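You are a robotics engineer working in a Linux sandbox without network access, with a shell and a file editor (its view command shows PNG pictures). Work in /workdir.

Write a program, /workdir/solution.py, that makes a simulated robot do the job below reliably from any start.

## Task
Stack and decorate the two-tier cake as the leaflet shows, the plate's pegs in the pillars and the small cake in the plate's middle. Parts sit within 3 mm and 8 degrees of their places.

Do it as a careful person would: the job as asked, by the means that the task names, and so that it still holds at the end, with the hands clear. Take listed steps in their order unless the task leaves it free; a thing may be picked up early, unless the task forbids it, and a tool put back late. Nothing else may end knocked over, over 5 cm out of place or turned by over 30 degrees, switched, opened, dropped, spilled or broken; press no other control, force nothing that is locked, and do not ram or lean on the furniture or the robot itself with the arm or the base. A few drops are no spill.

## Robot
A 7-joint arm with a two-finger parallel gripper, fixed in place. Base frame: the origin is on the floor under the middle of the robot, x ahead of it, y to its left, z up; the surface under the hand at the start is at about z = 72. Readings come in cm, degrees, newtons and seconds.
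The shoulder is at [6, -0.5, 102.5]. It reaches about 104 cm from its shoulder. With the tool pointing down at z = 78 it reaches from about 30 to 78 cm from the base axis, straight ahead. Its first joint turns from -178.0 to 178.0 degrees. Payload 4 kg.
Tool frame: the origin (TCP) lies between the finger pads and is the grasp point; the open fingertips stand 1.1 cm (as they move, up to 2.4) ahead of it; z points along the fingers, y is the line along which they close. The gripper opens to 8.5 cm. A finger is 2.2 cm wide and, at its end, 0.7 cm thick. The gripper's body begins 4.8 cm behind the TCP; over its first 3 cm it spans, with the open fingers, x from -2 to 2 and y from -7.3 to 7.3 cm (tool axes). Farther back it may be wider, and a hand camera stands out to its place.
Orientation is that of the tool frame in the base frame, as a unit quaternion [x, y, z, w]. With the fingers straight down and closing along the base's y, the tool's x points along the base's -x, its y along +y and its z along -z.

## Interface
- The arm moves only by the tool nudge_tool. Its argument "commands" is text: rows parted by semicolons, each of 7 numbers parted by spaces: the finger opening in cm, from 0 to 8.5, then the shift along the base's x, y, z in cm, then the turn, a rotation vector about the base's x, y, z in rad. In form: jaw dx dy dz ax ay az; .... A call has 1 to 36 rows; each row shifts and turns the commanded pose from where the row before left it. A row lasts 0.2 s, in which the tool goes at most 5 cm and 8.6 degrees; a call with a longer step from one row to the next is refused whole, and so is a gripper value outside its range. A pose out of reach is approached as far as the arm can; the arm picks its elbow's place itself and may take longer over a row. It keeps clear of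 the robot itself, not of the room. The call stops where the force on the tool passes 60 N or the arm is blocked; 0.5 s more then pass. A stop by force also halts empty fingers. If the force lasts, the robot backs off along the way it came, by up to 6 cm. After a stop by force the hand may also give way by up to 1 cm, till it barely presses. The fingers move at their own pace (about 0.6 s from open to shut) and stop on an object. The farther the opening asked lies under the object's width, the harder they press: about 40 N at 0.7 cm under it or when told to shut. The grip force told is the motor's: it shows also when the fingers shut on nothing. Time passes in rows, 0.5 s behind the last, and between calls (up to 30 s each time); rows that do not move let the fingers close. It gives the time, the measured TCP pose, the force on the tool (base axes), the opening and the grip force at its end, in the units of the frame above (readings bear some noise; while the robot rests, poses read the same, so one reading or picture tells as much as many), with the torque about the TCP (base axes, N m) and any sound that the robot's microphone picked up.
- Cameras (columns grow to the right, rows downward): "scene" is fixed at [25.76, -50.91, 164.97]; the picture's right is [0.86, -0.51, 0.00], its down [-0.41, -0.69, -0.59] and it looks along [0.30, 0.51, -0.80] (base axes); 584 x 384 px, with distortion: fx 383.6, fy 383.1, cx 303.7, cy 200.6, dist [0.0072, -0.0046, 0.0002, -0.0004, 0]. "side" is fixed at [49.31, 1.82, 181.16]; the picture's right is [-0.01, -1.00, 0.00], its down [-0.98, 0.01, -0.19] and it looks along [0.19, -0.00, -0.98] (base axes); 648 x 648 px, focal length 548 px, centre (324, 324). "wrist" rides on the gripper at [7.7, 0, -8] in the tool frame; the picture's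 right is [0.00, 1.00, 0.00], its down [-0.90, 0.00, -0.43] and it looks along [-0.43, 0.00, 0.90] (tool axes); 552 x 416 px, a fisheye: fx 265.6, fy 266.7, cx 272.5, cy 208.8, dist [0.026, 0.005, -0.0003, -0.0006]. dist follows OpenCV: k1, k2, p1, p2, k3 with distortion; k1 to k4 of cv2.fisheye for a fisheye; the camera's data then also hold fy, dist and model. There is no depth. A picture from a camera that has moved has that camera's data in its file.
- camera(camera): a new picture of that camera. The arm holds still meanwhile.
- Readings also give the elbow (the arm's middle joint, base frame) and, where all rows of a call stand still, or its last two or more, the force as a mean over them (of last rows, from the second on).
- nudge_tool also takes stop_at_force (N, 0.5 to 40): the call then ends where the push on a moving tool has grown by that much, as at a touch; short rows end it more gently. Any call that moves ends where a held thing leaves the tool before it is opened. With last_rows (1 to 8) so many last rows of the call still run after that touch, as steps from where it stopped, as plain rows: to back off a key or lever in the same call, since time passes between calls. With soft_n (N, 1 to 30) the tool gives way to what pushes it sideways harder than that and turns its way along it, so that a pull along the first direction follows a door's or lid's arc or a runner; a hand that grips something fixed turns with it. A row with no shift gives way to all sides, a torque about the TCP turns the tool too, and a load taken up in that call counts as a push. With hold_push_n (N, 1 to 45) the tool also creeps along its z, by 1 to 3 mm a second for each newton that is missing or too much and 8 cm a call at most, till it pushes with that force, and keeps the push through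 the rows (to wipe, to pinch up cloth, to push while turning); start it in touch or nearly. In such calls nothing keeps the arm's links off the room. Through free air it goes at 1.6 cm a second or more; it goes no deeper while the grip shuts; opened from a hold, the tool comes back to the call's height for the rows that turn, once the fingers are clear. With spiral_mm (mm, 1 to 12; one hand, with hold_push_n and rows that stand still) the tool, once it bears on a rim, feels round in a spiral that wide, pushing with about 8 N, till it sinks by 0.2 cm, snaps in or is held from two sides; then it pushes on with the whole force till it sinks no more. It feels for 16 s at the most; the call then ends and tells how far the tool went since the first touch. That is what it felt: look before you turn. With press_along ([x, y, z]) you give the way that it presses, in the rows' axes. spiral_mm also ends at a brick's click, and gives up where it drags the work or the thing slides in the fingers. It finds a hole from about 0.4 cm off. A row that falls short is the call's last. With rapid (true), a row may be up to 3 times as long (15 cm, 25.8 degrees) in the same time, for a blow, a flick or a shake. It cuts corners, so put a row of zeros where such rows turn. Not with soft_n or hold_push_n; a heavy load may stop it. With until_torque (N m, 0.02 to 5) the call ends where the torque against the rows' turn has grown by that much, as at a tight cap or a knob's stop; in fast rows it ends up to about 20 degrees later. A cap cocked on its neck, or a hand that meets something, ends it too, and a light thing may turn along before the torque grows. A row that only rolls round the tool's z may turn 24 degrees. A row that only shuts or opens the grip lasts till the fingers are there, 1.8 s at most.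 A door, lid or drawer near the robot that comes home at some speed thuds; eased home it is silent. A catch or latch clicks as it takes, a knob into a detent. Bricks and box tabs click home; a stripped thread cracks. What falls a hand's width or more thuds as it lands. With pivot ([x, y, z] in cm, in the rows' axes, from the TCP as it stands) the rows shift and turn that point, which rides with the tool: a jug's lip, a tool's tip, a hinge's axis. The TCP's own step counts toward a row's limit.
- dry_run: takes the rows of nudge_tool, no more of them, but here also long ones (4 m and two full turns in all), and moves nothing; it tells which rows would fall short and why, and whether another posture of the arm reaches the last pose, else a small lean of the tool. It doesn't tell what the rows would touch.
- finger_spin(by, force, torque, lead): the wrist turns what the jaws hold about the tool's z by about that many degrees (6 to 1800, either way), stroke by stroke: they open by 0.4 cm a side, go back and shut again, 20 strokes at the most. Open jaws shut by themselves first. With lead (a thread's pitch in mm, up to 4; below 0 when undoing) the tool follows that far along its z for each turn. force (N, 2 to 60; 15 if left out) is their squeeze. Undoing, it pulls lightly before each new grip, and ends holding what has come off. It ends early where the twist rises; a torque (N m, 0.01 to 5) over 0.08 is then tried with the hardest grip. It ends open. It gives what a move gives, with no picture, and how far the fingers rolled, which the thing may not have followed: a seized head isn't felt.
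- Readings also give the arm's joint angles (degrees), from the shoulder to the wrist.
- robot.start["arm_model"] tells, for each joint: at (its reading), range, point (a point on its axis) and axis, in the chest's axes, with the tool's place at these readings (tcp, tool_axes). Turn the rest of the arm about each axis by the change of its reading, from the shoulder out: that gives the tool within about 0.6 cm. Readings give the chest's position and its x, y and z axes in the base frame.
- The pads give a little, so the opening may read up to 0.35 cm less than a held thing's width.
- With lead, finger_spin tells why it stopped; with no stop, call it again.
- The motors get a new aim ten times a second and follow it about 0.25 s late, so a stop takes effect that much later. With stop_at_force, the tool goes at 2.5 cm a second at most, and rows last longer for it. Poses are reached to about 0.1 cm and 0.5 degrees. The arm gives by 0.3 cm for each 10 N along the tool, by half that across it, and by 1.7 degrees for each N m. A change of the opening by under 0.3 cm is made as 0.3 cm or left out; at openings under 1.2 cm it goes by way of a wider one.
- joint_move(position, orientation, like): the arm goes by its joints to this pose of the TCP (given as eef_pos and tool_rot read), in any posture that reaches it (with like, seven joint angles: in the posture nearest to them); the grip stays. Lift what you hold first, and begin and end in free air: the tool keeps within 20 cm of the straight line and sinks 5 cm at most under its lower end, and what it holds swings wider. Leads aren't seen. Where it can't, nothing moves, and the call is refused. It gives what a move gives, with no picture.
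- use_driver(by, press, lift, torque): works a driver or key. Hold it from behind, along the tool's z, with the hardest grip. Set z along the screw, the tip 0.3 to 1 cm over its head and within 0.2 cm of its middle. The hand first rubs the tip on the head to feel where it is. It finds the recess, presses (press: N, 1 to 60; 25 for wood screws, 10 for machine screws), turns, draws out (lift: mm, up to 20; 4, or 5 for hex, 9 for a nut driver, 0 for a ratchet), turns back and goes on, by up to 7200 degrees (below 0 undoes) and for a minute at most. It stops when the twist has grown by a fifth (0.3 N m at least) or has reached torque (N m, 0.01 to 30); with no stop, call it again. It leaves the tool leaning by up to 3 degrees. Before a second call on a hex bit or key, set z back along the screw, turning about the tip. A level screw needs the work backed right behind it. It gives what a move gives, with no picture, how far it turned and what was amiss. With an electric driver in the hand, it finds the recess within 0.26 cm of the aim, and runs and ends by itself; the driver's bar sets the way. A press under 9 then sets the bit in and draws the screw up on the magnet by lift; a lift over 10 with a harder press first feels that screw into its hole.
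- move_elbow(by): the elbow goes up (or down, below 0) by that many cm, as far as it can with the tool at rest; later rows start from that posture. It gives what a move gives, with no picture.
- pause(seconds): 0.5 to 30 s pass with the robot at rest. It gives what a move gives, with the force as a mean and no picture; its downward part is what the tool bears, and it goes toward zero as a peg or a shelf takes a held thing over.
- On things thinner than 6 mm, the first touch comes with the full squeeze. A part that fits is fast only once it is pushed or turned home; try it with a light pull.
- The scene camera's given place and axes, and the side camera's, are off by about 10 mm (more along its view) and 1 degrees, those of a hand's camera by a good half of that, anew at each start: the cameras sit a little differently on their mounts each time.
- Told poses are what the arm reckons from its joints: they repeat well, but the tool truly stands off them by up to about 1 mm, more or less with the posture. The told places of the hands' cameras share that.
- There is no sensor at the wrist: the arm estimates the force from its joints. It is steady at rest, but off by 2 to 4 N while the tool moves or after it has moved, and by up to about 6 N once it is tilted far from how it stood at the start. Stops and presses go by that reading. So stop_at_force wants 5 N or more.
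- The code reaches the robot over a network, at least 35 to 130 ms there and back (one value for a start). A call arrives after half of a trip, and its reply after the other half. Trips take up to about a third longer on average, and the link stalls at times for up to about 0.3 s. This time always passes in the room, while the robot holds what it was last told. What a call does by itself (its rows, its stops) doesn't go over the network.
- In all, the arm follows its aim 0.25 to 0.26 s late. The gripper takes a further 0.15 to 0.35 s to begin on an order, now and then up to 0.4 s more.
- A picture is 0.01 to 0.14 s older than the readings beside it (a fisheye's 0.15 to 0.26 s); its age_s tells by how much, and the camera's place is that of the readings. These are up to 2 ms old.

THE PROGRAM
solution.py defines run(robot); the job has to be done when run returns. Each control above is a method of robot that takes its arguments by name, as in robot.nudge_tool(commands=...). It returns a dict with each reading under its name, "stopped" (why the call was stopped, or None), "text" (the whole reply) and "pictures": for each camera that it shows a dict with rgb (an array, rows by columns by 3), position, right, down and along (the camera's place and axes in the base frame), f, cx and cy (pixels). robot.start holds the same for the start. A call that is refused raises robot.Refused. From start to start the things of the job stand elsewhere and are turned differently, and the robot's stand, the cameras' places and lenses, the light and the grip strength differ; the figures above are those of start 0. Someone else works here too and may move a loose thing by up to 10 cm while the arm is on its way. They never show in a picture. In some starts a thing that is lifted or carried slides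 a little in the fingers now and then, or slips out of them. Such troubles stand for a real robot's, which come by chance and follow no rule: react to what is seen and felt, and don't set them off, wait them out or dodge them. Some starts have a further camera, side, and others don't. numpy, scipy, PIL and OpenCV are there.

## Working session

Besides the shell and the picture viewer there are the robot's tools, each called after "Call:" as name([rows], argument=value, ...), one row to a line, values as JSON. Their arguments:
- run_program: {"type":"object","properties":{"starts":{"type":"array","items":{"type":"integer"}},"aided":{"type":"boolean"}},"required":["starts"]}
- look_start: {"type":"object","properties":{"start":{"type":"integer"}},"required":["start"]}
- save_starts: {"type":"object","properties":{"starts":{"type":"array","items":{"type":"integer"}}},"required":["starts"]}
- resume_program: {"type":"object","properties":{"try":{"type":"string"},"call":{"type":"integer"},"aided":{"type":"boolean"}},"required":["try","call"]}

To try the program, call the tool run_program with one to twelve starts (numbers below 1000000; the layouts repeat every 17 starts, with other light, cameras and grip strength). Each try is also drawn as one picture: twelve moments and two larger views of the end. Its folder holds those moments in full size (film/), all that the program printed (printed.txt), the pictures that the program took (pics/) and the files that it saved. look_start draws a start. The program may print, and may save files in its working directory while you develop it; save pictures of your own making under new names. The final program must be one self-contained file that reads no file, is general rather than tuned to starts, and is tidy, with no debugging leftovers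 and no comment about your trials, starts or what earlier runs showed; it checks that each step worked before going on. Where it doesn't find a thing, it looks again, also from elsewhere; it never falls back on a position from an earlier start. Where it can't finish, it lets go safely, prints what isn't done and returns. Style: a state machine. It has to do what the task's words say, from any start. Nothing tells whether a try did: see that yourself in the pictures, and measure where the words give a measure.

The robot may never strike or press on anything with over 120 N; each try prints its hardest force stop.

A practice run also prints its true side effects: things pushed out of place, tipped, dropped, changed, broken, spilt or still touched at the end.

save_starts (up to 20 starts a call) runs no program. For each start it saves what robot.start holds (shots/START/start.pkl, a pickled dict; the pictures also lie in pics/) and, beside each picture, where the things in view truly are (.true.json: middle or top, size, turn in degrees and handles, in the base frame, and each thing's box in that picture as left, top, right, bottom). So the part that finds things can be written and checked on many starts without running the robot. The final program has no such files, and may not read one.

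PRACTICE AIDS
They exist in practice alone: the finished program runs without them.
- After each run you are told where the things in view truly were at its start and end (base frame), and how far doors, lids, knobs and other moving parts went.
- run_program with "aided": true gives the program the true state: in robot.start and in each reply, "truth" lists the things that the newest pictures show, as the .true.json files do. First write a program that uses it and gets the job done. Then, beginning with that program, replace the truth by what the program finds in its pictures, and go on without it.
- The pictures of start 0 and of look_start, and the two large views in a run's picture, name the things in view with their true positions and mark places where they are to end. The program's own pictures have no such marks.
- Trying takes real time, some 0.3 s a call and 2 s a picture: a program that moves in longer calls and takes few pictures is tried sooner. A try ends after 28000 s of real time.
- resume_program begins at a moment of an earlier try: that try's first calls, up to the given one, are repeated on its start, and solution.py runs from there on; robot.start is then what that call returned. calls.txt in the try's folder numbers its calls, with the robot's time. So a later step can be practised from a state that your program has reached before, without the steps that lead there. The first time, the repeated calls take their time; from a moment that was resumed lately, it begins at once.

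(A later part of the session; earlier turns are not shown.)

```bash
cd /workdir && cat src/60_scene.py src/65_handler.py
```

```text
# ---------------------------------------------------------------------- the scene

@dataclass(eq=False)
class Part:
    kind: Kind
    pose: Pose
    placed: bool = False

    @property
    def middle(self):
        return self.kind.middle(self.pose)

    @property
    def top(self):
        return self.pose([0, 0, self.kind.height])


class Scene:
    """Where things were last seen, and the solids that the arm has to keep off."""
    WANTED = {SMALL: 1, PLATE: 1, ROSE: 1, WREATH: 1, HEART: 1, PILLAR: 4}

    def __init__(self):
        self.board = self.large = self.held = None
        self.parts, self.holders = [], []
        self.furniture = [box(Pose(), (-20, -17, 0), (20, 17, 87))]
        self.unseen = [box(Pose(), (-100, -100, 0), (100, 100, 88))]

    def set_board(self, board):
        """The board lies in the middle of a table, with a bench behind it and a cart at its right."""
        if self.board is None:
            self.furniture += [box(Pose(board.p), *corners) for corners in (
                ((-23, -42, -30), (23, 42, TABLE_TOP - BOARD_TOP)), ((21.5, -60, -30), (80, 60, 16)),
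                ((25, -60, -30), (80, 60, 33)), ((30, -60, -30), (80, 60, 44)), ((-40, -90, -30), (40, -44, 19)))]
        self.board = board
        self.holders = [Part(HOLDER, board * Pose(place), True) for place in HOLDER_PLACES]

    def cover(self):
        """Keep the arm over everything that may stand on the table, till it has been seen."""
        self.unseen = [box(self.board, (-23, -42, -1), (23, 42, 9))]

    def move_tower(self, pose):
        """Put the large cake at a pose, with all that has been placed on it."""
        change = pose * self.large.pose.inverse()
        for part in self.parts:
            if part.placed:
                part.pose = change * part.pose

    def tower(self):
        """The large cake with the wide parts on it, as one kind of part."""
        local = self.large.pose.inverse()
        return replace(LARGE, pieces=[(local * part.pose)(piece) for kind in (LARGE, PLATE, SMALL)
                                      for part in self.placed(kind) for piece in kind.pieces[:2 - (kind is PLATE)]])

    def move_top_tier(self, shift):
        for part in self.parts:
            if part.placed and part.kind in (SMALL, WREATH, HEART):
                part.pose = part.pose.moved(shift)

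    def move_board(self, shift):
        """Shift the board with all that is on it."""
        self.set_board(self.board.moved(shift))
        for part in self.parts:
            if part is not self.held:
                part.pose = part.pose.moved(shift)

    def loose(self, kind):
        return [part for part in self.parts if part.kind is kind and not part.placed]

    def placed(self, kind):
        return [part for part in self.parts if part.kind is kind and part.placed]

    def holes(self):
        return self.large.pose(HOLES + LARGE_HEIGHT * UP)

    def is_free(self, hole):
        return not any(norm(level(part.pose.p - hole)) < 1.5 for part in self.placed(ROSE) + self.placed(PILLAR))

    def base_of(self, kind):
        """The placed part that a part of this kind goes on; for the plate, the cake under its pillars."""
        return self.placed({SMALL: PLATE, WREATH: SMALL, HEART: SMALL}.get(kind, LARGE))[0]

    def seats(self, kind):
        """The poses, all equally right, that the next part of a kind may end in."""
        if kind is PILLAR:
            place = max((hole for hole in self.holes()[1:] if self.is_free(hole)), key=norm) - SPIGOT * UP
        elif kind is PLATE:
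            place = np.mean([pillar.top for pillar in self.placed(PILLAR)], axis=0) - PEG * UP
        else:
            place = self.base_of(kind).top - (SPIGOT if kind in (ROSE, HEART) else 0) * UP
        yaws = range(0, 360, 90 if kind in (PLATE, HEART) else 15)
        return [upright(place, azimuth_of(self.large.pose.x) + yaw) for yaw in yaws]

    def free_spots(self, count=8):
        """The roomiest places on the board, away from the way that the small cake has to go."""
        spots = grid(self.board, *(BOARD_HALF - 7), 3).reshape(-1, 3)
        room = np.minimum(clearance(self.things(), spots[:, None] + UP, 0.0), 9 - overhang(self.board, spots) / 10)
        for cake in self.loose(SMALL):
            room -= 5 * (norm(spots - cake.pose.p) < 24)
        return spots[cheapest(-room, count)]

    def floor_under(self, point):
        """The height of the top that lies under a point."""
        tops = [part.top[2] for part in self.parts if part.placed and part.kind in (LARGE, PLATE, SMALL)
                and part.top[2] < point[2] + 1 and norm(level(point - part.top)) < part.kind.drums[-1][0] + 1]
        return max(tops, default=BOARD_TOP if overhang(self.board, point) < 1 else TABLE_TOP)

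    def room(self):
        board = [box(self.board, (*-BOARD_HALF, -1), (*BOARD_HALF, 0))] if self.board else []
        return self.furniture + board

    def things(self, *without):
        parts = [part for part in self.parts + self.holders if part is not self.held and part not in without]
        return self.unseen + [solid for part in parts for solid in part.kind.solids(part.pose)]

    def solids(self, *without):
        return self.room() + self.things(*without)


class Eyes:
    """Moves the wrist camera about, measures things and keeps the scene up to date."""

    def __init__(self, arm, scene):
        self.arm, self.scene, self.camera = arm, scene, Camera(arm)
        self.surveys = 0

    def look(self):
        return self.camera.look()

    def look_from(self, poses, costs):
        """Take a picture from the best of some tool poses."""
        tracks, solids = [[pose] for pose in poses], self.scene.solids()
        self.arm.travel_to_best(tracks, costs + self.arm.rate(tracks, solids, self.arm.balls(), 1.5, 3), solids)
        return self.look()

    def look_like(self, target, distance, azimuth, lean, sight):
        """Take a picture from about a given viewpoint."""
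        changes = np.array(list(itertools.product((0, 3, 6), (0, 15, -15, 30, -30, 50, -50), (0, 10, -10, 20, -20))))
        poses = [viewpoint(target, distance + far, azimuth + turn, lean + tip, sight) for far, turn, tip in changes]
        return self.look_from(poses, np.abs(changes) @ [1 / 4, 1 / 30, 1 / 20])

    def look_at(self, target, distance, side=UP, off=0.0, ignore=()):
        """Take a picture of a point, unobstructed, from off degrees beside the direction side."""
        options = np.array(list(itertools.product((0, 4, 9), range(-150, 181, 30), (-20, 0, 14, 28, 42))))
        poses = [viewpoint(target, distance + far, azimuth, lean, 14) for far, azimuth, lean in options]
        sights = np.array([pose(CAMERA_SEAT) - target for pose in poses])
        lines = target + np.linspace(0.15, 1, 12)[:, None] * sights[:, None]
        hidden = clearance(self.scene.things(*ignore), lines, 1.0) < 0
        astray = np.abs(np.degrees(np.arccos(np.clip(unit(sights) @ unit(side), -1, 1))) - off)
        turns = np.array([norm(self.arm.pose.turn_to(pose)) for pose in poses])
        steep = unit(sights)[:, 2] > 0.68
        return self.look_from(poses, options[:, 0] / 8 + astray / 15 + turns / 6 + 3 * hidden + 3 * ~steep)

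    def survey(self):
        """Look over the whole table and find the board, the large cake and all loose parts."""
        scene = self.scene
        views = [] if scene.board else [self._find_board()]
        scene.cover()
        aside = (0, 5, -5)[self.surveys % 3]
        self.surveys += 1
        for ahead, left in ((6, 25), (-9, 25), (-9, 0), (6, 0), (6, -25), (-9, -25)):
            views.append(self.look_like(scene.board((ahead + aside / 2, left + aside, 0)), 30, 3 * aside, 12, 12))
        if scene.large is None:
            self._calibrate(views)
        scene.set_board(fit_board(scene.board, views[-6:]))
        self._find_parts(views[-6:])
        scene.unseen = []

    def _find_board(self):
        for azimuth, height in ((0, 112), (20, 116), (-20, 116)):
            self.arm.travel([Pose((48, -4, height), axes(heading(azimuth, 72), heading(azimuth)))], self.scene.solids())
            view = self.look()
            board = find_board(view)
            if board:
                self.scene.set_board(fit_board(board, [view]))
                return view
        raise Setback('the board is not seen')

    def _calibrate(self, views):
        guess = self.scene.board.moved(LARGE_HEIGHT * UP)
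        tops = [hole_sightings(view, guess.moved(ahead * guess.x + left * guess.y))[0] for view in views[-4:-2]
                for ahead, left in itertools.product((0, -4.5, 4.5, -9, 9), (0, -4.5, 4.5, -9, 9))]
        top = next((top for top in tops if top), None)
        if top is None:
            raise Setback('the large cake is not seen')
        close = [self.look_like(top.p, distance, azimuth_of(top.p) + azimuth, lean, sight)
                 for distance, azimuth, lean, sight in ((20, 0, 10, 12), (16, 75, 0, 5), (18, 75, 40, 10),
                                                        (18, 0, 40, 10), (18, -75, 40, 10), (16, -75, 0, 5))]
        top = calibrate(self.camera, close + nearest_views(views, top.p, 7), top)
        self.scene.large = Part(LARGE, top.moved(-LARGE_HEIGHT * UP), True)
        self.scene.parts.append(self.scene.large)

    def _find_parts(self, views):
        scene, search = self.scene, Search(views, self.scene.board)
        self._find_tower(search)
        scene.parts = [part for part in scene.parts if part.placed]
        for part in scene.parts:
            search.blank(part.kind, part.pose)
        for kind, count in scene.WANTED.items():
            if kind is PILLAR:
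                for holder in scene.holders:
                    search.blank(HOLDER, holder.pose)
            for _ in range(count - len(scene.placed(kind))):
                pose = search.find(kind)
                if pose:
                    scene.parts.append(Part(kind, pose))

    def _find_tower(self, search):
        """Follow the large cake if it no longer stands where it stood."""
        large = self.scene.large
        views = nearest_views(search.views, large.middle, 4)
        pose, shares = fit(self.scene.tower(), large.pose, views, np.array([0.5, 0.5, 0.1, 0.1, 0.1, 0.1]))
        if shares.mean() < 0.4:
            pose = Search(search.views, search.board).find(LARGE) or large.pose
        if norm(level(pose.p - large.pose.p)) > 0.3:
            guess = large.pose.moved(level(pose.p - large.pose.p) + LARGE_HEIGHT * UP)
            top = next(filter(None, (hole_sightings(view, guess)[0] for view in views)), guess)
            self.scene.move_tower(top.moved(-LARGE_HEIGHT * UP))

    def refit(self, part, views, least=0.6):
        """Fit a resting part in views; False, and nothing changed, if one of them does not confirm it."""
        pose, shares = settle(part.kind, part.pose, views)
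        confirmed = shares.mean() > least and shares.min() > least - 0.15
        if confirmed:
            part.pose = laid_flat(part.kind, pose, views)
        return confirmed

    def two_views(self, part, side=UP):
        """Two close pictures of a part, 35 degrees apart."""
        distance = 13 + 0.6 * part.kind.size
        first = self.look_at(part.middle, distance, side, 10, [part])
        return [first, self.look_at(part.middle, distance, first.pose.p - part.middle, 35, [part])]

    def locate(self, part):
        """Measure a loose part and its neighbours from close by; gives the views."""
        views = self.two_views(part)
        if not self.refit(part, views):
            raise Setback(f'the {part.kind.name} is not where it was')
        for other in self.scene.parts:
            if other is not part and not other.placed and norm(other.middle - part.middle) < 11:
                self.refit(other, views)
        return views

    def measure_placed(self, part):
        """The pose of a part that should stand in its place, or None if it is not seen there."""
        for side in (UP, heading(120, -60), heading(240, -60)):
            views = self.two_views(part, side)
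            if part.kind in (ROSE, PILLAR):
                self.follow_holes(views[0])
            if part.kind is PILLAR:
                offsets = np.vstack([dot_offsets(view, part.top[None], 1.2) for view in views])
                if norm(offsets[0] - offsets[1]) < 0.25:
                    return part.pose.moved(offsets.mean(0))
            else:
                pose, shares = settle(part.kind, part.pose, views)
                if shares.mean() > 0.45:
                    return pose
        return None

    def measure_top_tier(self):
        """Look straight down on the small cake; gives the shift that takes it to the middle of the plate."""
        scene = self.scene
        cake, plate = scene.placed(SMALL)[0], scene.placed(PLATE)[0]
        view = self.look_at(cake.top, 14, ignore=scene.parts)
        sliding = np.array([0.6, 0.6, 0.05, 0.1, 0.1, 0.001])
        pose, shares = fit(PLATE, plate.pose, [view], sliding, reaches=(18, 12, 8, 5, 3, 2.5))
        if shares[0] < 0.5:
            raise Setback('the rim of the plate is not seen')
        scene.move_tower(scene.large.pose.moved(level(pose.p - plate.pose.p)))
        shift = hole_offset(view, cake.pose, 1.0 if scene.placed(WREATH) else 3.0)
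        for wreath in scene.placed(WREATH):
            pose, shares = fit(WREATH, wreath.pose, [view], sliding + [0, 0, 0, 0, 0, 10])
            seen = level(pose.p - wreath.pose.p) if shares[0] > 0.5 else None
            if scene.placed(HEART):         # it covers the hole
                shift = seen
            elif seen is not None and shift is not None:
                wreath.pose = wreath.pose.moved(seen - shift)
        if shift is None:
            raise Setback('the small cake is not seen on the plate')
        scene.move_top_tier(shift)
        return level(plate.pose.p - cake.pose.p)

    def follow_holes(self, view):
        """Correct the large cake's place by the open holes that a view shows from above."""
        scene = self.scene
        holes = [hole for hole in scene.holes() if scene.is_free(hole) and angle_between(view.pose.p - hole, UP) < 45]
        offsets = [offset for offset in dot_offsets(view, np.array(holes), 0.6) if not np.isnan(offset[0])] if holes else []
        if offsets:
            scene.move_tower(scene.large.pose.moved(np.median(offsets, axis=0)))

    def confirms_large_cake(self, view):
        self.follow_holes(view)
        leeway = np.array([0.1, 0.1, 0.1, 0.3, 0.3, 0.001])
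        return fit(LARGE, self.scene.large.pose, [view], leeway, reaches=(4, 2.5))[1][0] > 0.33

    def show_over_board(self, tools, points, heights=(7, 12)):
        """Poses with these tool orientations that show points (tool frame) against bare board, and their costs."""
        scene = self.scene
        spots = grid(scene.board, *(BOARD_HALF - 5), 4).reshape(-1, 3)
        sight = unit(points.mean(0) - CAMERA_SEAT)
        poses = [Pose(spot + tool.R @ (sight * height / (tool.R @ sight)[2] - points.mean(0)), tool.R)
                 for tool in tools for spot in spots for height in heights if (tool.R @ sight)[2] < -0.4]
        eyes = np.array([pose(CAMERA_SEAT) for pose in poses])[:, None]
        rays = np.array([pose(points) for pose in poses]) - eyes
        ground = eyes + rays * (BOARD_TOP - eyes[..., 2:]) / np.minimum(rays[..., 2:], -0.1)
        lines = ground[:, :, None] + np.linspace(0, 0.45, 6)[:, None] * (eyes - ground)[:, :, None]
        bare = np.minimum(clearance(scene.things(), lines, 0.0), -overhang(scene.board, ground))
        effort = [norm(pose.p - self.arm.pose.p) / 30 + norm(self.arm.pose.turn_to(pose)) for pose in poses]
        return poses, 4 * np.clip(1 - bare / 2, 0, 1).mean(1) + effort


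# ---------------------------------------------------------------------- handling

class Handler:
    """What all ways of handling share. Each one can take, measure, put, park and let go of its parts."""

    def __init__(self, arm, scene, eyes):
        self.arm, self.scene, self.eyes = arm, scene, eyes
        self.hold = None        # the held part's pose in the tool's frame
        self.resting = False    # whether the held part stands on something

    def easiest(self, parts):
        return parts[0]

    def blockers(self, part):
        """The loose parts that have to be moved aside before this one can be taken."""
        return []

    def holds(self):
        self.arm.rest()
        return self.arm.grips()

    def _holding(self, part, hold):
        self.scene.held, self.hold, self.arm.load = part, hold, part.kind.balls(hold)

    def forget(self):
        """Note that the hand is empty."""
        self.scene.held, self.hold, self.resting, self.arm.load = None, None, False, np.zeros((0, 4))

    def _confirm_still_there(self, part, views):
        before = part.middle
        if not self.eyes.refit(part, views + [self.eyes.look()]) or norm(part.middle - before) > 0.6:
            raise Setback(f'the {part.kind.name} has moved')

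    def check(self, part):
        """Whether a part that has just been put sits in its place; if not, it counts as loose again."""
        seat, pose = part.middle, self.eyes.measure_placed(part)
        if pose is None:
            part.placed = False
            raise Setback(f'the {part.kind.name} is not seen in its place')
        miss = part.kind.middle(pose) - seat
        part.placed = (norm(level(miss)) < (0.22 if part.kind is WREATH else 0.5) and abs(miss[2]) < 0.4
                       and angle_between(pose.z, UP) < 9)
        part.pose = part.pose.moved(level(miss)) if part.placed else pose
        return part.placed
```

```bash
cd /workdir && cat src/70_pincher.py src/74_plate.py
```

```text
@dataclass
class Grip:
    """A way to pinch a part across its axis; the camera is on the side of the part's top."""
    height: float           # where on the axis
    slant: float            # degrees by which the fingers point down the axis
    width: float
    cost: float = 0.0
    aside: float = 0.0      # how far the pinched spot lies from the pads' middle, towards the camera

    def pose(self, turn):
        R = axes(heading(turn, self.slant), heading(turn, self.slant - 90))
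        return Pose(self.height * UP - R @ [self.aside, 0, fingertip(self.width) - 1.1], R)

    def bite(self, pose):
        """How far inside the pads' rim the pinched spot lies, with the tool at a pose in the part's frame."""
        x, _, z = pose.inverse()(self.height * UP)
        return min(fingertip(self.width) - z, PAD_HALF_WIDTH - abs(x))


GRIPS = {
    PILLAR: [Grip(4.8, 0, 1.76), Grip(5.5, 0, 1.76), Grip(4.1, 0, 1.76, 0.4), Grip(5.4, -7, 1.76, 0.3),
             Grip(4.8, 12, 1.76, 0.1), Grip(4.6, 30, 1.76, 1.0), Grip(2.3, 0, 2.3, 1.2), Grip(0.9, 0, 1.0, 1.5),
             Grip(7.4, 0, 2.3, 1.5, -0.7)] + [Grip(7.4, slant, 2.3, 1.2) for slant in (-10, 0, 30, 60, 90)],
    ROSE: [Grip(3.4, slant, 3.57, abs(slant - 100) / 50) for slant in (15, 30, 50, 70, 90, 100, 110)],
    WREATH: [Grip(0.8, slant, 5.6, (90 - slant) / 40, -(90 - slant) / 60) for slant in (90, 80, 70, 60)],
    HEART: [Grip(6.25, slant, 4.2, abs(slant) / 100, float(np.clip((slant + 6) / 30, -0.55, 0.55)))
            for slant in (-18, -6, 5, 15, 30, 50)] + [Grip(2.2, slant, 1.6, 1.5) for slant in (-25, -6, 15)],
}
PRESS = {PILLAR: 0.8, ROSE: 0.8, WREATH: 0.6, HEART: 0.8}


def raised(tool, gaps, normal, floor):
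    """The tool slid in the plane between its fingers till they stand above a floor at these openings."""
    balls = np.vstack([finger_balls(gap) for gap in gaps])
    lowest = (tool(balls[:, :3]) @ normal - balls[:, 3]).min()
    way = normal - tool.y * (tool.y @ normal)
    return tool.moved(way * max(floor - lowest, 0) / max(way @ normal, 0.2))


def backed(tool, distance):
    return tool.moved(-distance * tool.z)


@dataclass
class Pick:
    """A planned pick: the grip, the tool in the part's frame and the opening to come with."""
    grip: Grip
    pose: Pose
    opening: float
    cost: float


class Pincher(Handler):
    """Handles the rose, the pillars, the wreath and the heart."""
    APPROACH = 7.0

    def __init__(self, arm, scene, eyes):
        super().__init__(arm, scene, eyes)
        self.grip = self.reference = None   # how the part is pinched; the view in which its hold was measured
        self.tried = []                     # the tool poses of earlier picks

    def _tool_for(self, part, pick):
        tool = part.pose * pick.pose
        floor = self.scene.floor_under(tool([0, 0, fingertip(pick.grip.width)]))
        return raised(tool, [pick.grip.width, pick.opening], UP, floor + 0.12)

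    def _seat_costs(self, part, hold, width, seats):
        """The tracks (hover, seat, retreat) that put a part held so at each seat, and their costs."""
        tools = [seat * hold.inverse() for seat in seats]
        tracks = [[tool.moved(4 * UP - 2 * level(tool.z)), tool, backed(tool, 2.5), backed(tool, 6)] for tool in tools]
        edge_on = np.array([abs(seat.x[0]) for seat in seats]) * (part.kind is HEART)
        return tracks, self.arm.rate(tracks, self.scene.solids(part), hand_balls(width + 1.2), 0.05, 0.6) + edge_on

    def plan(self, part, to_place):
        """The best pick of a part, or None; with to_place, one from which it can be put in its place."""
        kind, picks = part.kind, []
        turns = azimuth_of(-UP @ part.pose.R) + np.arange(0, 360, 10)
        if kind is WREATH:
            turns = range(18, 360, 36)
        elif kind is HEART:
            turns = (90, -90) if part.pose.z[2] > 0.8 else turns[:1]
        for grip in GRIPS[kind]:
            pose, placing = grip.pose(0), 0.0
            if to_place:
                pose = raised(pose, [grip.width], UP, 0.3 if kind is WREATH else SPIGOT + 0.4)
                hold = (upright((0, 0, 0), turns[0]) * pose).inverse()
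                placing = self._seat_costs(part, hold, grip.width, self.scene.seats(kind))[1].min()
            picks += [Pick(grip, upright((0, 0, 0), turn) * pose, grip.width + slack, grip.cost + placing + 0.4 * (slack < 1))
                      for turn in turns for slack in (1.5, 0.8)
                      if np.isfinite(placing) and (part.pose.R @ heading(turn, grip.slant))[2] < 0.1]
        best = None
        for opening in {pick.opening for pick in picks}:
            group = [pick for pick in picks if pick.opening == opening]
            costs = self._pick_costs(part, group, hand_balls(opening))
            for index in cheapest(costs, 1):
                if best is None or costs[index] < best.cost:
                    best = group[index]
                    best.cost = costs[index]
        return best

    def _pick_costs(self, part, picks, balls):
        """The fingers may brush loose pillars aside, but nothing else; a pick that failed is not readily repeated."""
        scene = self.scene
        yielding = [other for other in scene.loose(PILLAR) if other is not part and other.pose.z[2] < 0.8]
        solids = scene.things(part, *yielding) + [lambda points, solid=solid: 0.4 + 0.5 * solid(points)
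                                                  for other in yielding for solid in PILLAR.solids(other.pose)]
        tools = [self._tool_for(part, pick) for pick in picks]
        tracks = [[backed(tool, self.APPROACH), backed(tool, 2), backed(tool, 1), tool, tool.moved(4 * UP)] for tool in tools]
        costs = self.arm.rate(tracks, solids, balls, 0.05, 0.7)
        for index, (pick, tool) in enumerate(zip(picks, tools)):
            bite = pick.grip.bite(part.pose.inverse() * tool)
            repeats = sum(norm(tool.p - old.p) < 0.6 and norm(tool.turn_to(old)) < 0.3 for old in self.tried)
            costs[index] += pick.cost + 3 * abs(tool.y[2]) + 3 * repeats + (4 * max(0.8 - bite, 0) ** 2 if bite > 0.1 else np.inf)
        return np.where(hand_clearance(scene.room(), tools, balls) > 0.05, costs, np.inf)

    def easiest(self, parts):
        return min(parts, key=lambda part: getattr(self.plan(part, True), 'cost', np.inf)) if parts[1:] else parts[0]

    def take(self, part, to_place):
        arm, scene = self.arm, self.scene
        views = self.eyes.locate(part)
        pick = to_place and self.plan(part, True) or self.plan(part, False)
        if pick is None:
            raise Setback(f'the {part.kind.name} cannot be reached')
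        arm.set_jaw(pick.opening)
        tool = self._tool_for(part, pick)
        arm.travel([backed(tool, self.APPROACH), tool, tool.moved(4 * UP)], scene.solids())
        self._confirm_still_there(part, views)
        tool = self._tool_for(part, pick)
        self.tried.append(tool)
        arm.line(backed(tool, 3.5), 10)
        if arm.creep([backed(tool, left) for left in (1.2, 0.4, 0)], (0, 0, fingertip(pick.grip.width)), 2, 9) > 0.3:
            raise Setback(f'the fingers met something beside the {part.kind.name}')
        if not arm.pinch(pick.grip.width, PRESS[part.kind]):
            arm.set_jaw(pick.opening)
            raise Setback(f'the fingers missed the {part.kind.name}')
        self.grip = pick.grip
        self._holding(part, arm.pose.inverse() * part.pose)
        arm.way_out = tool.moved(6 * UP)
        arm.line(tool.moved(3 * UP), 4)
        arm.line(arm.way_out, 10)

    def measure(self):
        """Show the held part against the bare board and fit it there."""
        arm, kind = self.arm, self.scene.held.kind
        tools = [Pose(R=R) for turn in (0, 60, -60)
                 for R in (spin(UP, turn) @ arm.pose.R, axes(heading(turn, 70), heading(turn)))]
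        points = self.hold(np.vstack([circle(radius, z, 4) for radius, *ends in kind.drums for z in ends]))
        view = self.eyes.look_from(*self.eyes.show_over_board(tools, points))
        if not arm.grips():
            raise Setback(f'the {kind.name} has slipped out')
        best = self._fit_hold(view)
        if best is None:
            raise Setback(f'the {kind.name} is not seen between the fingers')
        self._holding(self.scene.held, best)
        self.reference = view

    def _fit_hold(self, view):
        """The hold that a view confirms, the nearer to the expected one the better; None if there is none."""
        kind, best, best_merit = self.scene.held.kind, None, 0.5
        leeway = np.array([0.4, 0.08, 0.4, 2, 10, 15 if kind is ROSE else 5 if kind.period else 0.001])
        for tilt, slide in itertools.product((0, 15, -15, 30, -30, 50, -50), (0, 0.8, -0.8)):
            for roll in (0, 24, -24) if kind is ROSE else (0,):
                guess = self.hold.turned(spin(EY, tilt), self.hold(self.grip.height * UP))
                guess = view.tool * guess.moved(slide * guess.z) * upright((0, 0, 0), roll)
                frame = axes(guess.z, np.cross(view.tool.y, guess.z))
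                pose, shares = fit(kind, guess, [view], leeway, frame, (14, 9, 5, 3, 2.5))
                hold = view.tool.inverse() * pose
                merit = shares[0] - min(angle_between(hold.z, self.hold.z) / 100, 0.15)
                if merit > best_merit:
                    best, best_merit = hold, merit
            if best_merit > 0.72:
                break
        return best

    def _has_shifted(self, view, pixels):
        return drift(self.scene.held.kind, self.hold, self.reference, view) > pixels

    def put(self):
        """Put the held part in its place; False if the arm cannot get there with this hold."""
        arm, scene, eyes, part = self.arm, self.scene, self.eyes, self.scene.held
        tracks, costs = self._seat_costs(part, self.hold, arm.gap, scene.seats(part.kind))
        if not cheapest(costs, 1):
            return False
        index = arm.travel_to_best(tracks, costs, scene.solids())
        view = eyes.look()
        if scene.base_of(part.kind) is scene.large and not eyes.confirms_large_cake(view):
            if not eyes.confirms_large_cake(eyes.look_at(scene.large.top, 20, ignore=scene.parts)):
                raise Setback('the large cake is not where it was')
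            arm.travel(tracks[index], scene.solids())
            view = eyes.look()
        if self._has_shifted(view, 2.5):
            raise Setback(f'the {part.kind.name} has slid in the fingers')
        seat = scene.seats(part.kind)[index]
        tool = seat * self.hold.inverse()
        heights = (1.2, 0.6, 0.1) if part.kind is WREATH else (3.0, 2.6, 2.2, 1.5, 0.8, 0.1)
        arm.way_out = tool.moved((heights[0] + 0.5) * UP)
        arm.line(arm.way_out, 6)
        left = arm.lower(tool, self.hold.p, heights)
        if 0.25 < left < SPIGOT - 0.5 and part.kind is not WREATH and not self._has_shifted(eyes.look(), 4):
            left = arm.lower(tool, self.hold.p, (left / 2, 0.1), force=12)      # the spigot is in, but rubs
        if self._has_shifted(eyes.look(), 7) or left > 0.3:
            raise Setback(f'the {part.kind.name} does not go in')
        part.pose, part.placed, self.resting = seat, True, True
        return True

    def park(self):
        """Lay the held part on a free spot of the board."""
        arm, scene, part = self.arm, self.scene, self.scene.held
        for drop in (0.15, 0.7, 1.4):
            rests = [part.kind.resting((middle + drop) * UP, 0, tilt) * upright((0, 0, 0), roll)
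                     for tilt, middle, _ in part.kind.rests
                     for roll in range(0, 360 if tilt else 1, 180 if part.kind is HEART else 30)]
            rests = sorted(rests, key=lambda rest: (rest * self.hold.inverse()).z[2])[:2]
            seats = [upright(spot, yaw) * rest for spot in scene.free_spots() for yaw in range(0, 360, 30) for rest in rests]
            tracks, costs = self._seat_costs(part, self.hold, arm.gap, seats)
            if cheapest(costs, 1):
                break
        index = arm.travel_to_best(tracks, costs, scene.solids())
        arm.line(tracks[index][1].moved(UP), 6)
        arm.lower(tracks[index][1], self.hold.p, (0.4, 0), 0.8)
        part.pose, self.resting = seats[index].moved(-drop * UP), True

    def let_go(self):
        arm = self.arm
        arm.way_out = backed(arm.pose, 6)
        arm.set_jaw(self.grip.width + 1.2)
        self.forget()
        arm.rest()
        arm.line(backed(arm.pose, 2.5), 4)
        arm.line(arm.way_out, 10)


class PlateTongs(Handler):
    """Handles the plate: one finger goes under its rim and one over it."""
    OPENING, THICKNESS = 1.4, 0.5
    RADIUS, REACH = 6.8, 6.05       # from the plate's middle to its rim, and to the fingertips that hold it
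    # How far the lower fingertip is past the rim, how far over the board, and the tool's pitch.
    WAY_IN = ((-3, 6, 32), (-1.2, 1.5, 32), (-1.2, 0, 32), (1.6, 0, 32))
    WAY_UP = ((1.6, 2, 24), (1.6, 5, 15), (1.6, 10, 0))

    def __init__(self, arm, scene, eyes):
        super().__init__(arm, scene, eyes)
        self.track = None       # the poses by which the plate was taken
        self.yaw = None         # how it was turned when it was last laid down; its pegs don't show on the board

    def _track(self, plate, azimuth, roll):
        rim = plate.pose(PEG * UP) - self.RADIUS * heading(azimuth)
        rim[2] -= (plate.pose.z @ -heading(azimuth)) * self.RADIUS + 0.24
        rim[2] = max(rim[2], self.scene.floor_under(rim + 1.2 * heading(azimuth)) + 0.76)
        tips = [rim + past * heading(azimuth) + over * UP for past, over, _ in self.WAY_IN + self.WAY_UP]
        return [Pose(tip - fingertip(self.OPENING) * heading(azimuth, pitch) + self.OPENING / 2 * heading(azimuth, pitch - 90),
                     axes(heading(azimuth, pitch), roll * heading(azimuth + 90)))
                for tip, (*_, pitch) in zip(tips, self.WAY_IN + self.WAY_UP)]

    def _nominal_hold(self, lifted, yaw):
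        """The hold of a plate that is turned so, with the tool level."""
        middle = lifted([0, 0, fingertip(self.THICKNESS) + self.REACH])
        return lifted.inverse() * upright(middle - (PEG + self.THICKNESS / 2) * UP, yaw)

    def _seat_costs(self, part, hold):
        """The tracks (hover, seat, retreat) that put the plate on the pillars, and their costs."""
        tools = [seat * hold.inverse() for seat in self.scene.seats(PLATE)]
        tracks = [[tool.moved(3 * UP), tool, tool.moved(-4 * unit(level(tool.z))), tool.moved(-8 * unit(level(tool.z)))]
                  for tool in tools]
        return tracks, self.arm.rate(tracks, self.scene.solids(part), hand_balls(self.THICKNESS), 0.22, 0.8)

    def _prospect(self, part, track):
        """What it will cost to put the plate that is taken on this track, for the turns that it may have."""
        yaws = [self.yaw] if self.yaw is not None else azimuth_of(track[-1].z) + np.array([-22, 0, 22])
        prospects = []
        for yaw in yaws:
            ends, costs = self._seat_costs(part, self._nominal_hold(track[-1], yaw))
            whole = [track + level_way(track[-1], end[0], 0, long_way, 7) + end for end in ends for long_way in (0, 1)]
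            prospects.append(min(8, (self.arm.strain(whole, self.scene.room())[0] + np.repeat(costs, 2)).min()))
        return np.mean(prospects)

    def take(self, part, to_place):
        arm, scene = self.arm, self.scene
        views = self.eyes.locate(part)
        ways = list(itertools.product(range(0, 360, 10), (1, -1)))
        tracks = [self._track(part, *way) for way in ways]
        costs = arm.rate(tracks, scene.things(part), hand_balls(self.OPENING), 0.3, 1.5)
        pushed = [part.pose.moved(heading(azimuth)) for azimuth, _ in ways]
        costs += 2 * (hand_clearance(scene.things(part), pushed, PLATE.balls(Pose())) < 0.2)
        costs += [np.clip(overhang(scene.board, pose.p) - max(overhang(scene.board, part.pose.p), -5.5), 0, 1) for pose in pushed]
        for index in np.flatnonzero(np.isfinite(costs)):
            costs[index] += self._prospect(part, tracks[index])
        arm.set_jaw(self.OPENING)
        way = ways[arm.travel_to_best(tracks, costs, scene.solids())]
        self._confirm_still_there(part, views)
        self.track, self.yaw = self._track(part, *way), None
        _, near, low, deep, *lifts = self.track
        tip = (0, 0, fingertip(self.OPENING))
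        arm.line(near, 8)
        arm.lower(low, tip, (0.8, 0.3, 0), 0.8)
        arm.line(arm.aim.moved(deep.p - low.p), 1.5)
        arm.set_jaw(0)
        if not self.holds():
            arm.set_jaw(self.OPENING)
            arm.line(low, 3)
            raise Setback('the fingers missed the plate')
        self._holding(part, self._nominal_hold(lifts[-1], 0))
        arm.way_out = lifts[-1]
        for pose, speed in zip(lifts, (2, 2.5, 4)):
            arm.line(pose, speed)

    def _fit_hold(self, view, hold, leeway):
        pose, shares = fit(PLATE, view.tool * hold, [view], np.array(leeway), view.tool.R, (7, 5, 3, 2.5))
        return shares[0], view.tool.inverse() * pose

    def measure(self):
        """Let the plate hang over the bare board, where its pegs show, and fit it there."""
        arm, scene = self.arm, self.scene
        azimuth = azimuth_of(np.cross(arm.pose.x, UP) * np.sign(arm.pose.y[2]))
        tools = [Pose(R=axes(heading(azimuth + turn, pitch), spin(UP, turn) @ arm.pose.x))
                 for turn in (0, 40, -40, 80, -80) for pitch in (70, 50)]
        poses, costs = self.eyes.show_over_board(tools, self.hold(circle(5, 0, 8)), (11, 14))
        tracks = [[pose] for pose in poses]
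        costs = costs + arm.rate(tracks, scene.solids(), arm.balls(), 1.5, 3)
        if arm.glide_to_best(tracks, costs, scene.solids()) is None:
            raise Setback('the plate cannot be shown to the camera')
        view = self.eyes.look()
        if not arm.grips():
            raise Setback('the plate has slipped out')
        share, hold = max((self._fit_hold(view, self.hold * upright((0, 0, 0), turn), (0.3, 0.2, 0.1, 3, 3, 2))
                           for turn in range(0, 90, 5)), key=lambda result: result[0])
        if share < 0.6:
            raise Setback('the plate is not seen between the fingers')
        self._holding(scene.held, hold)

    def put(self):
        arm, scene, eyes, part = self.arm, self.scene, self.eyes, self.scene.held
        index = arm.glide_to_best(*self._seat_costs(part, self.hold), scene.solids())
        if index is None:
            return False
        share, hold = self._fit_hold(eyes.look(), self.hold, (0.05, 0.05, 0.03, 2, 0.5, 1))
        self._holding(part, hold)
        seat = scene.seats(PLATE)[index]
        tool = seat * self.hold.inverse()
        arm.way_out = tool.moved(3 * UP)
        arm.line(tool.moved(2.2 * UP), 3)
        left = arm.lower(tool, self.hold.p, (1.7, 1.2, 0.6, 0.05))
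        view = eyes.look()
        share, hold = self._fit_hold(view, self.hold, (0.2, 0.2, 0.1, 4, 1, 3))
        if left > 0.3 or (view.tool * hold).p[2] > seat.p[2] + 0.5:
            raise Setback('the pegs do not go into the pillars')
        part.pose, part.placed, self.resting = seat, True, True
        return True

    def park(self):
        """Lay the plate back where it was taken."""
        arm, part = self.arm, self.scene.held
        back = self.track[:len(self.WAY_IN) - 2:-1]
        if arm.glide_to_best([back], [0.0], self.scene.solids()) is None:
            raise Setback('the plate cannot be laid down')
        self.yaw = azimuth_of((arm.pose * self.hold).x)
        for pose, speed in zip(back[1:], (4, 2.5, 2)):
            arm.line(pose, speed)
        part.pose, self.resting = upright(part.pose.p + unit(level(arm.pose.z)), self.yaw), True

    def let_go(self):
        arm = self.arm
        away = -unit(level(arm.pose.z))
        arm.way_out = arm.pose.moved(8 * away + UP)
        arm.set_jaw(self.OPENING)
        self.forget()
        arm.rest()
        arm.line(arm.pose.moved(2.5 * away), 2.5)
        arm.line(arm.way_out, 8)
```

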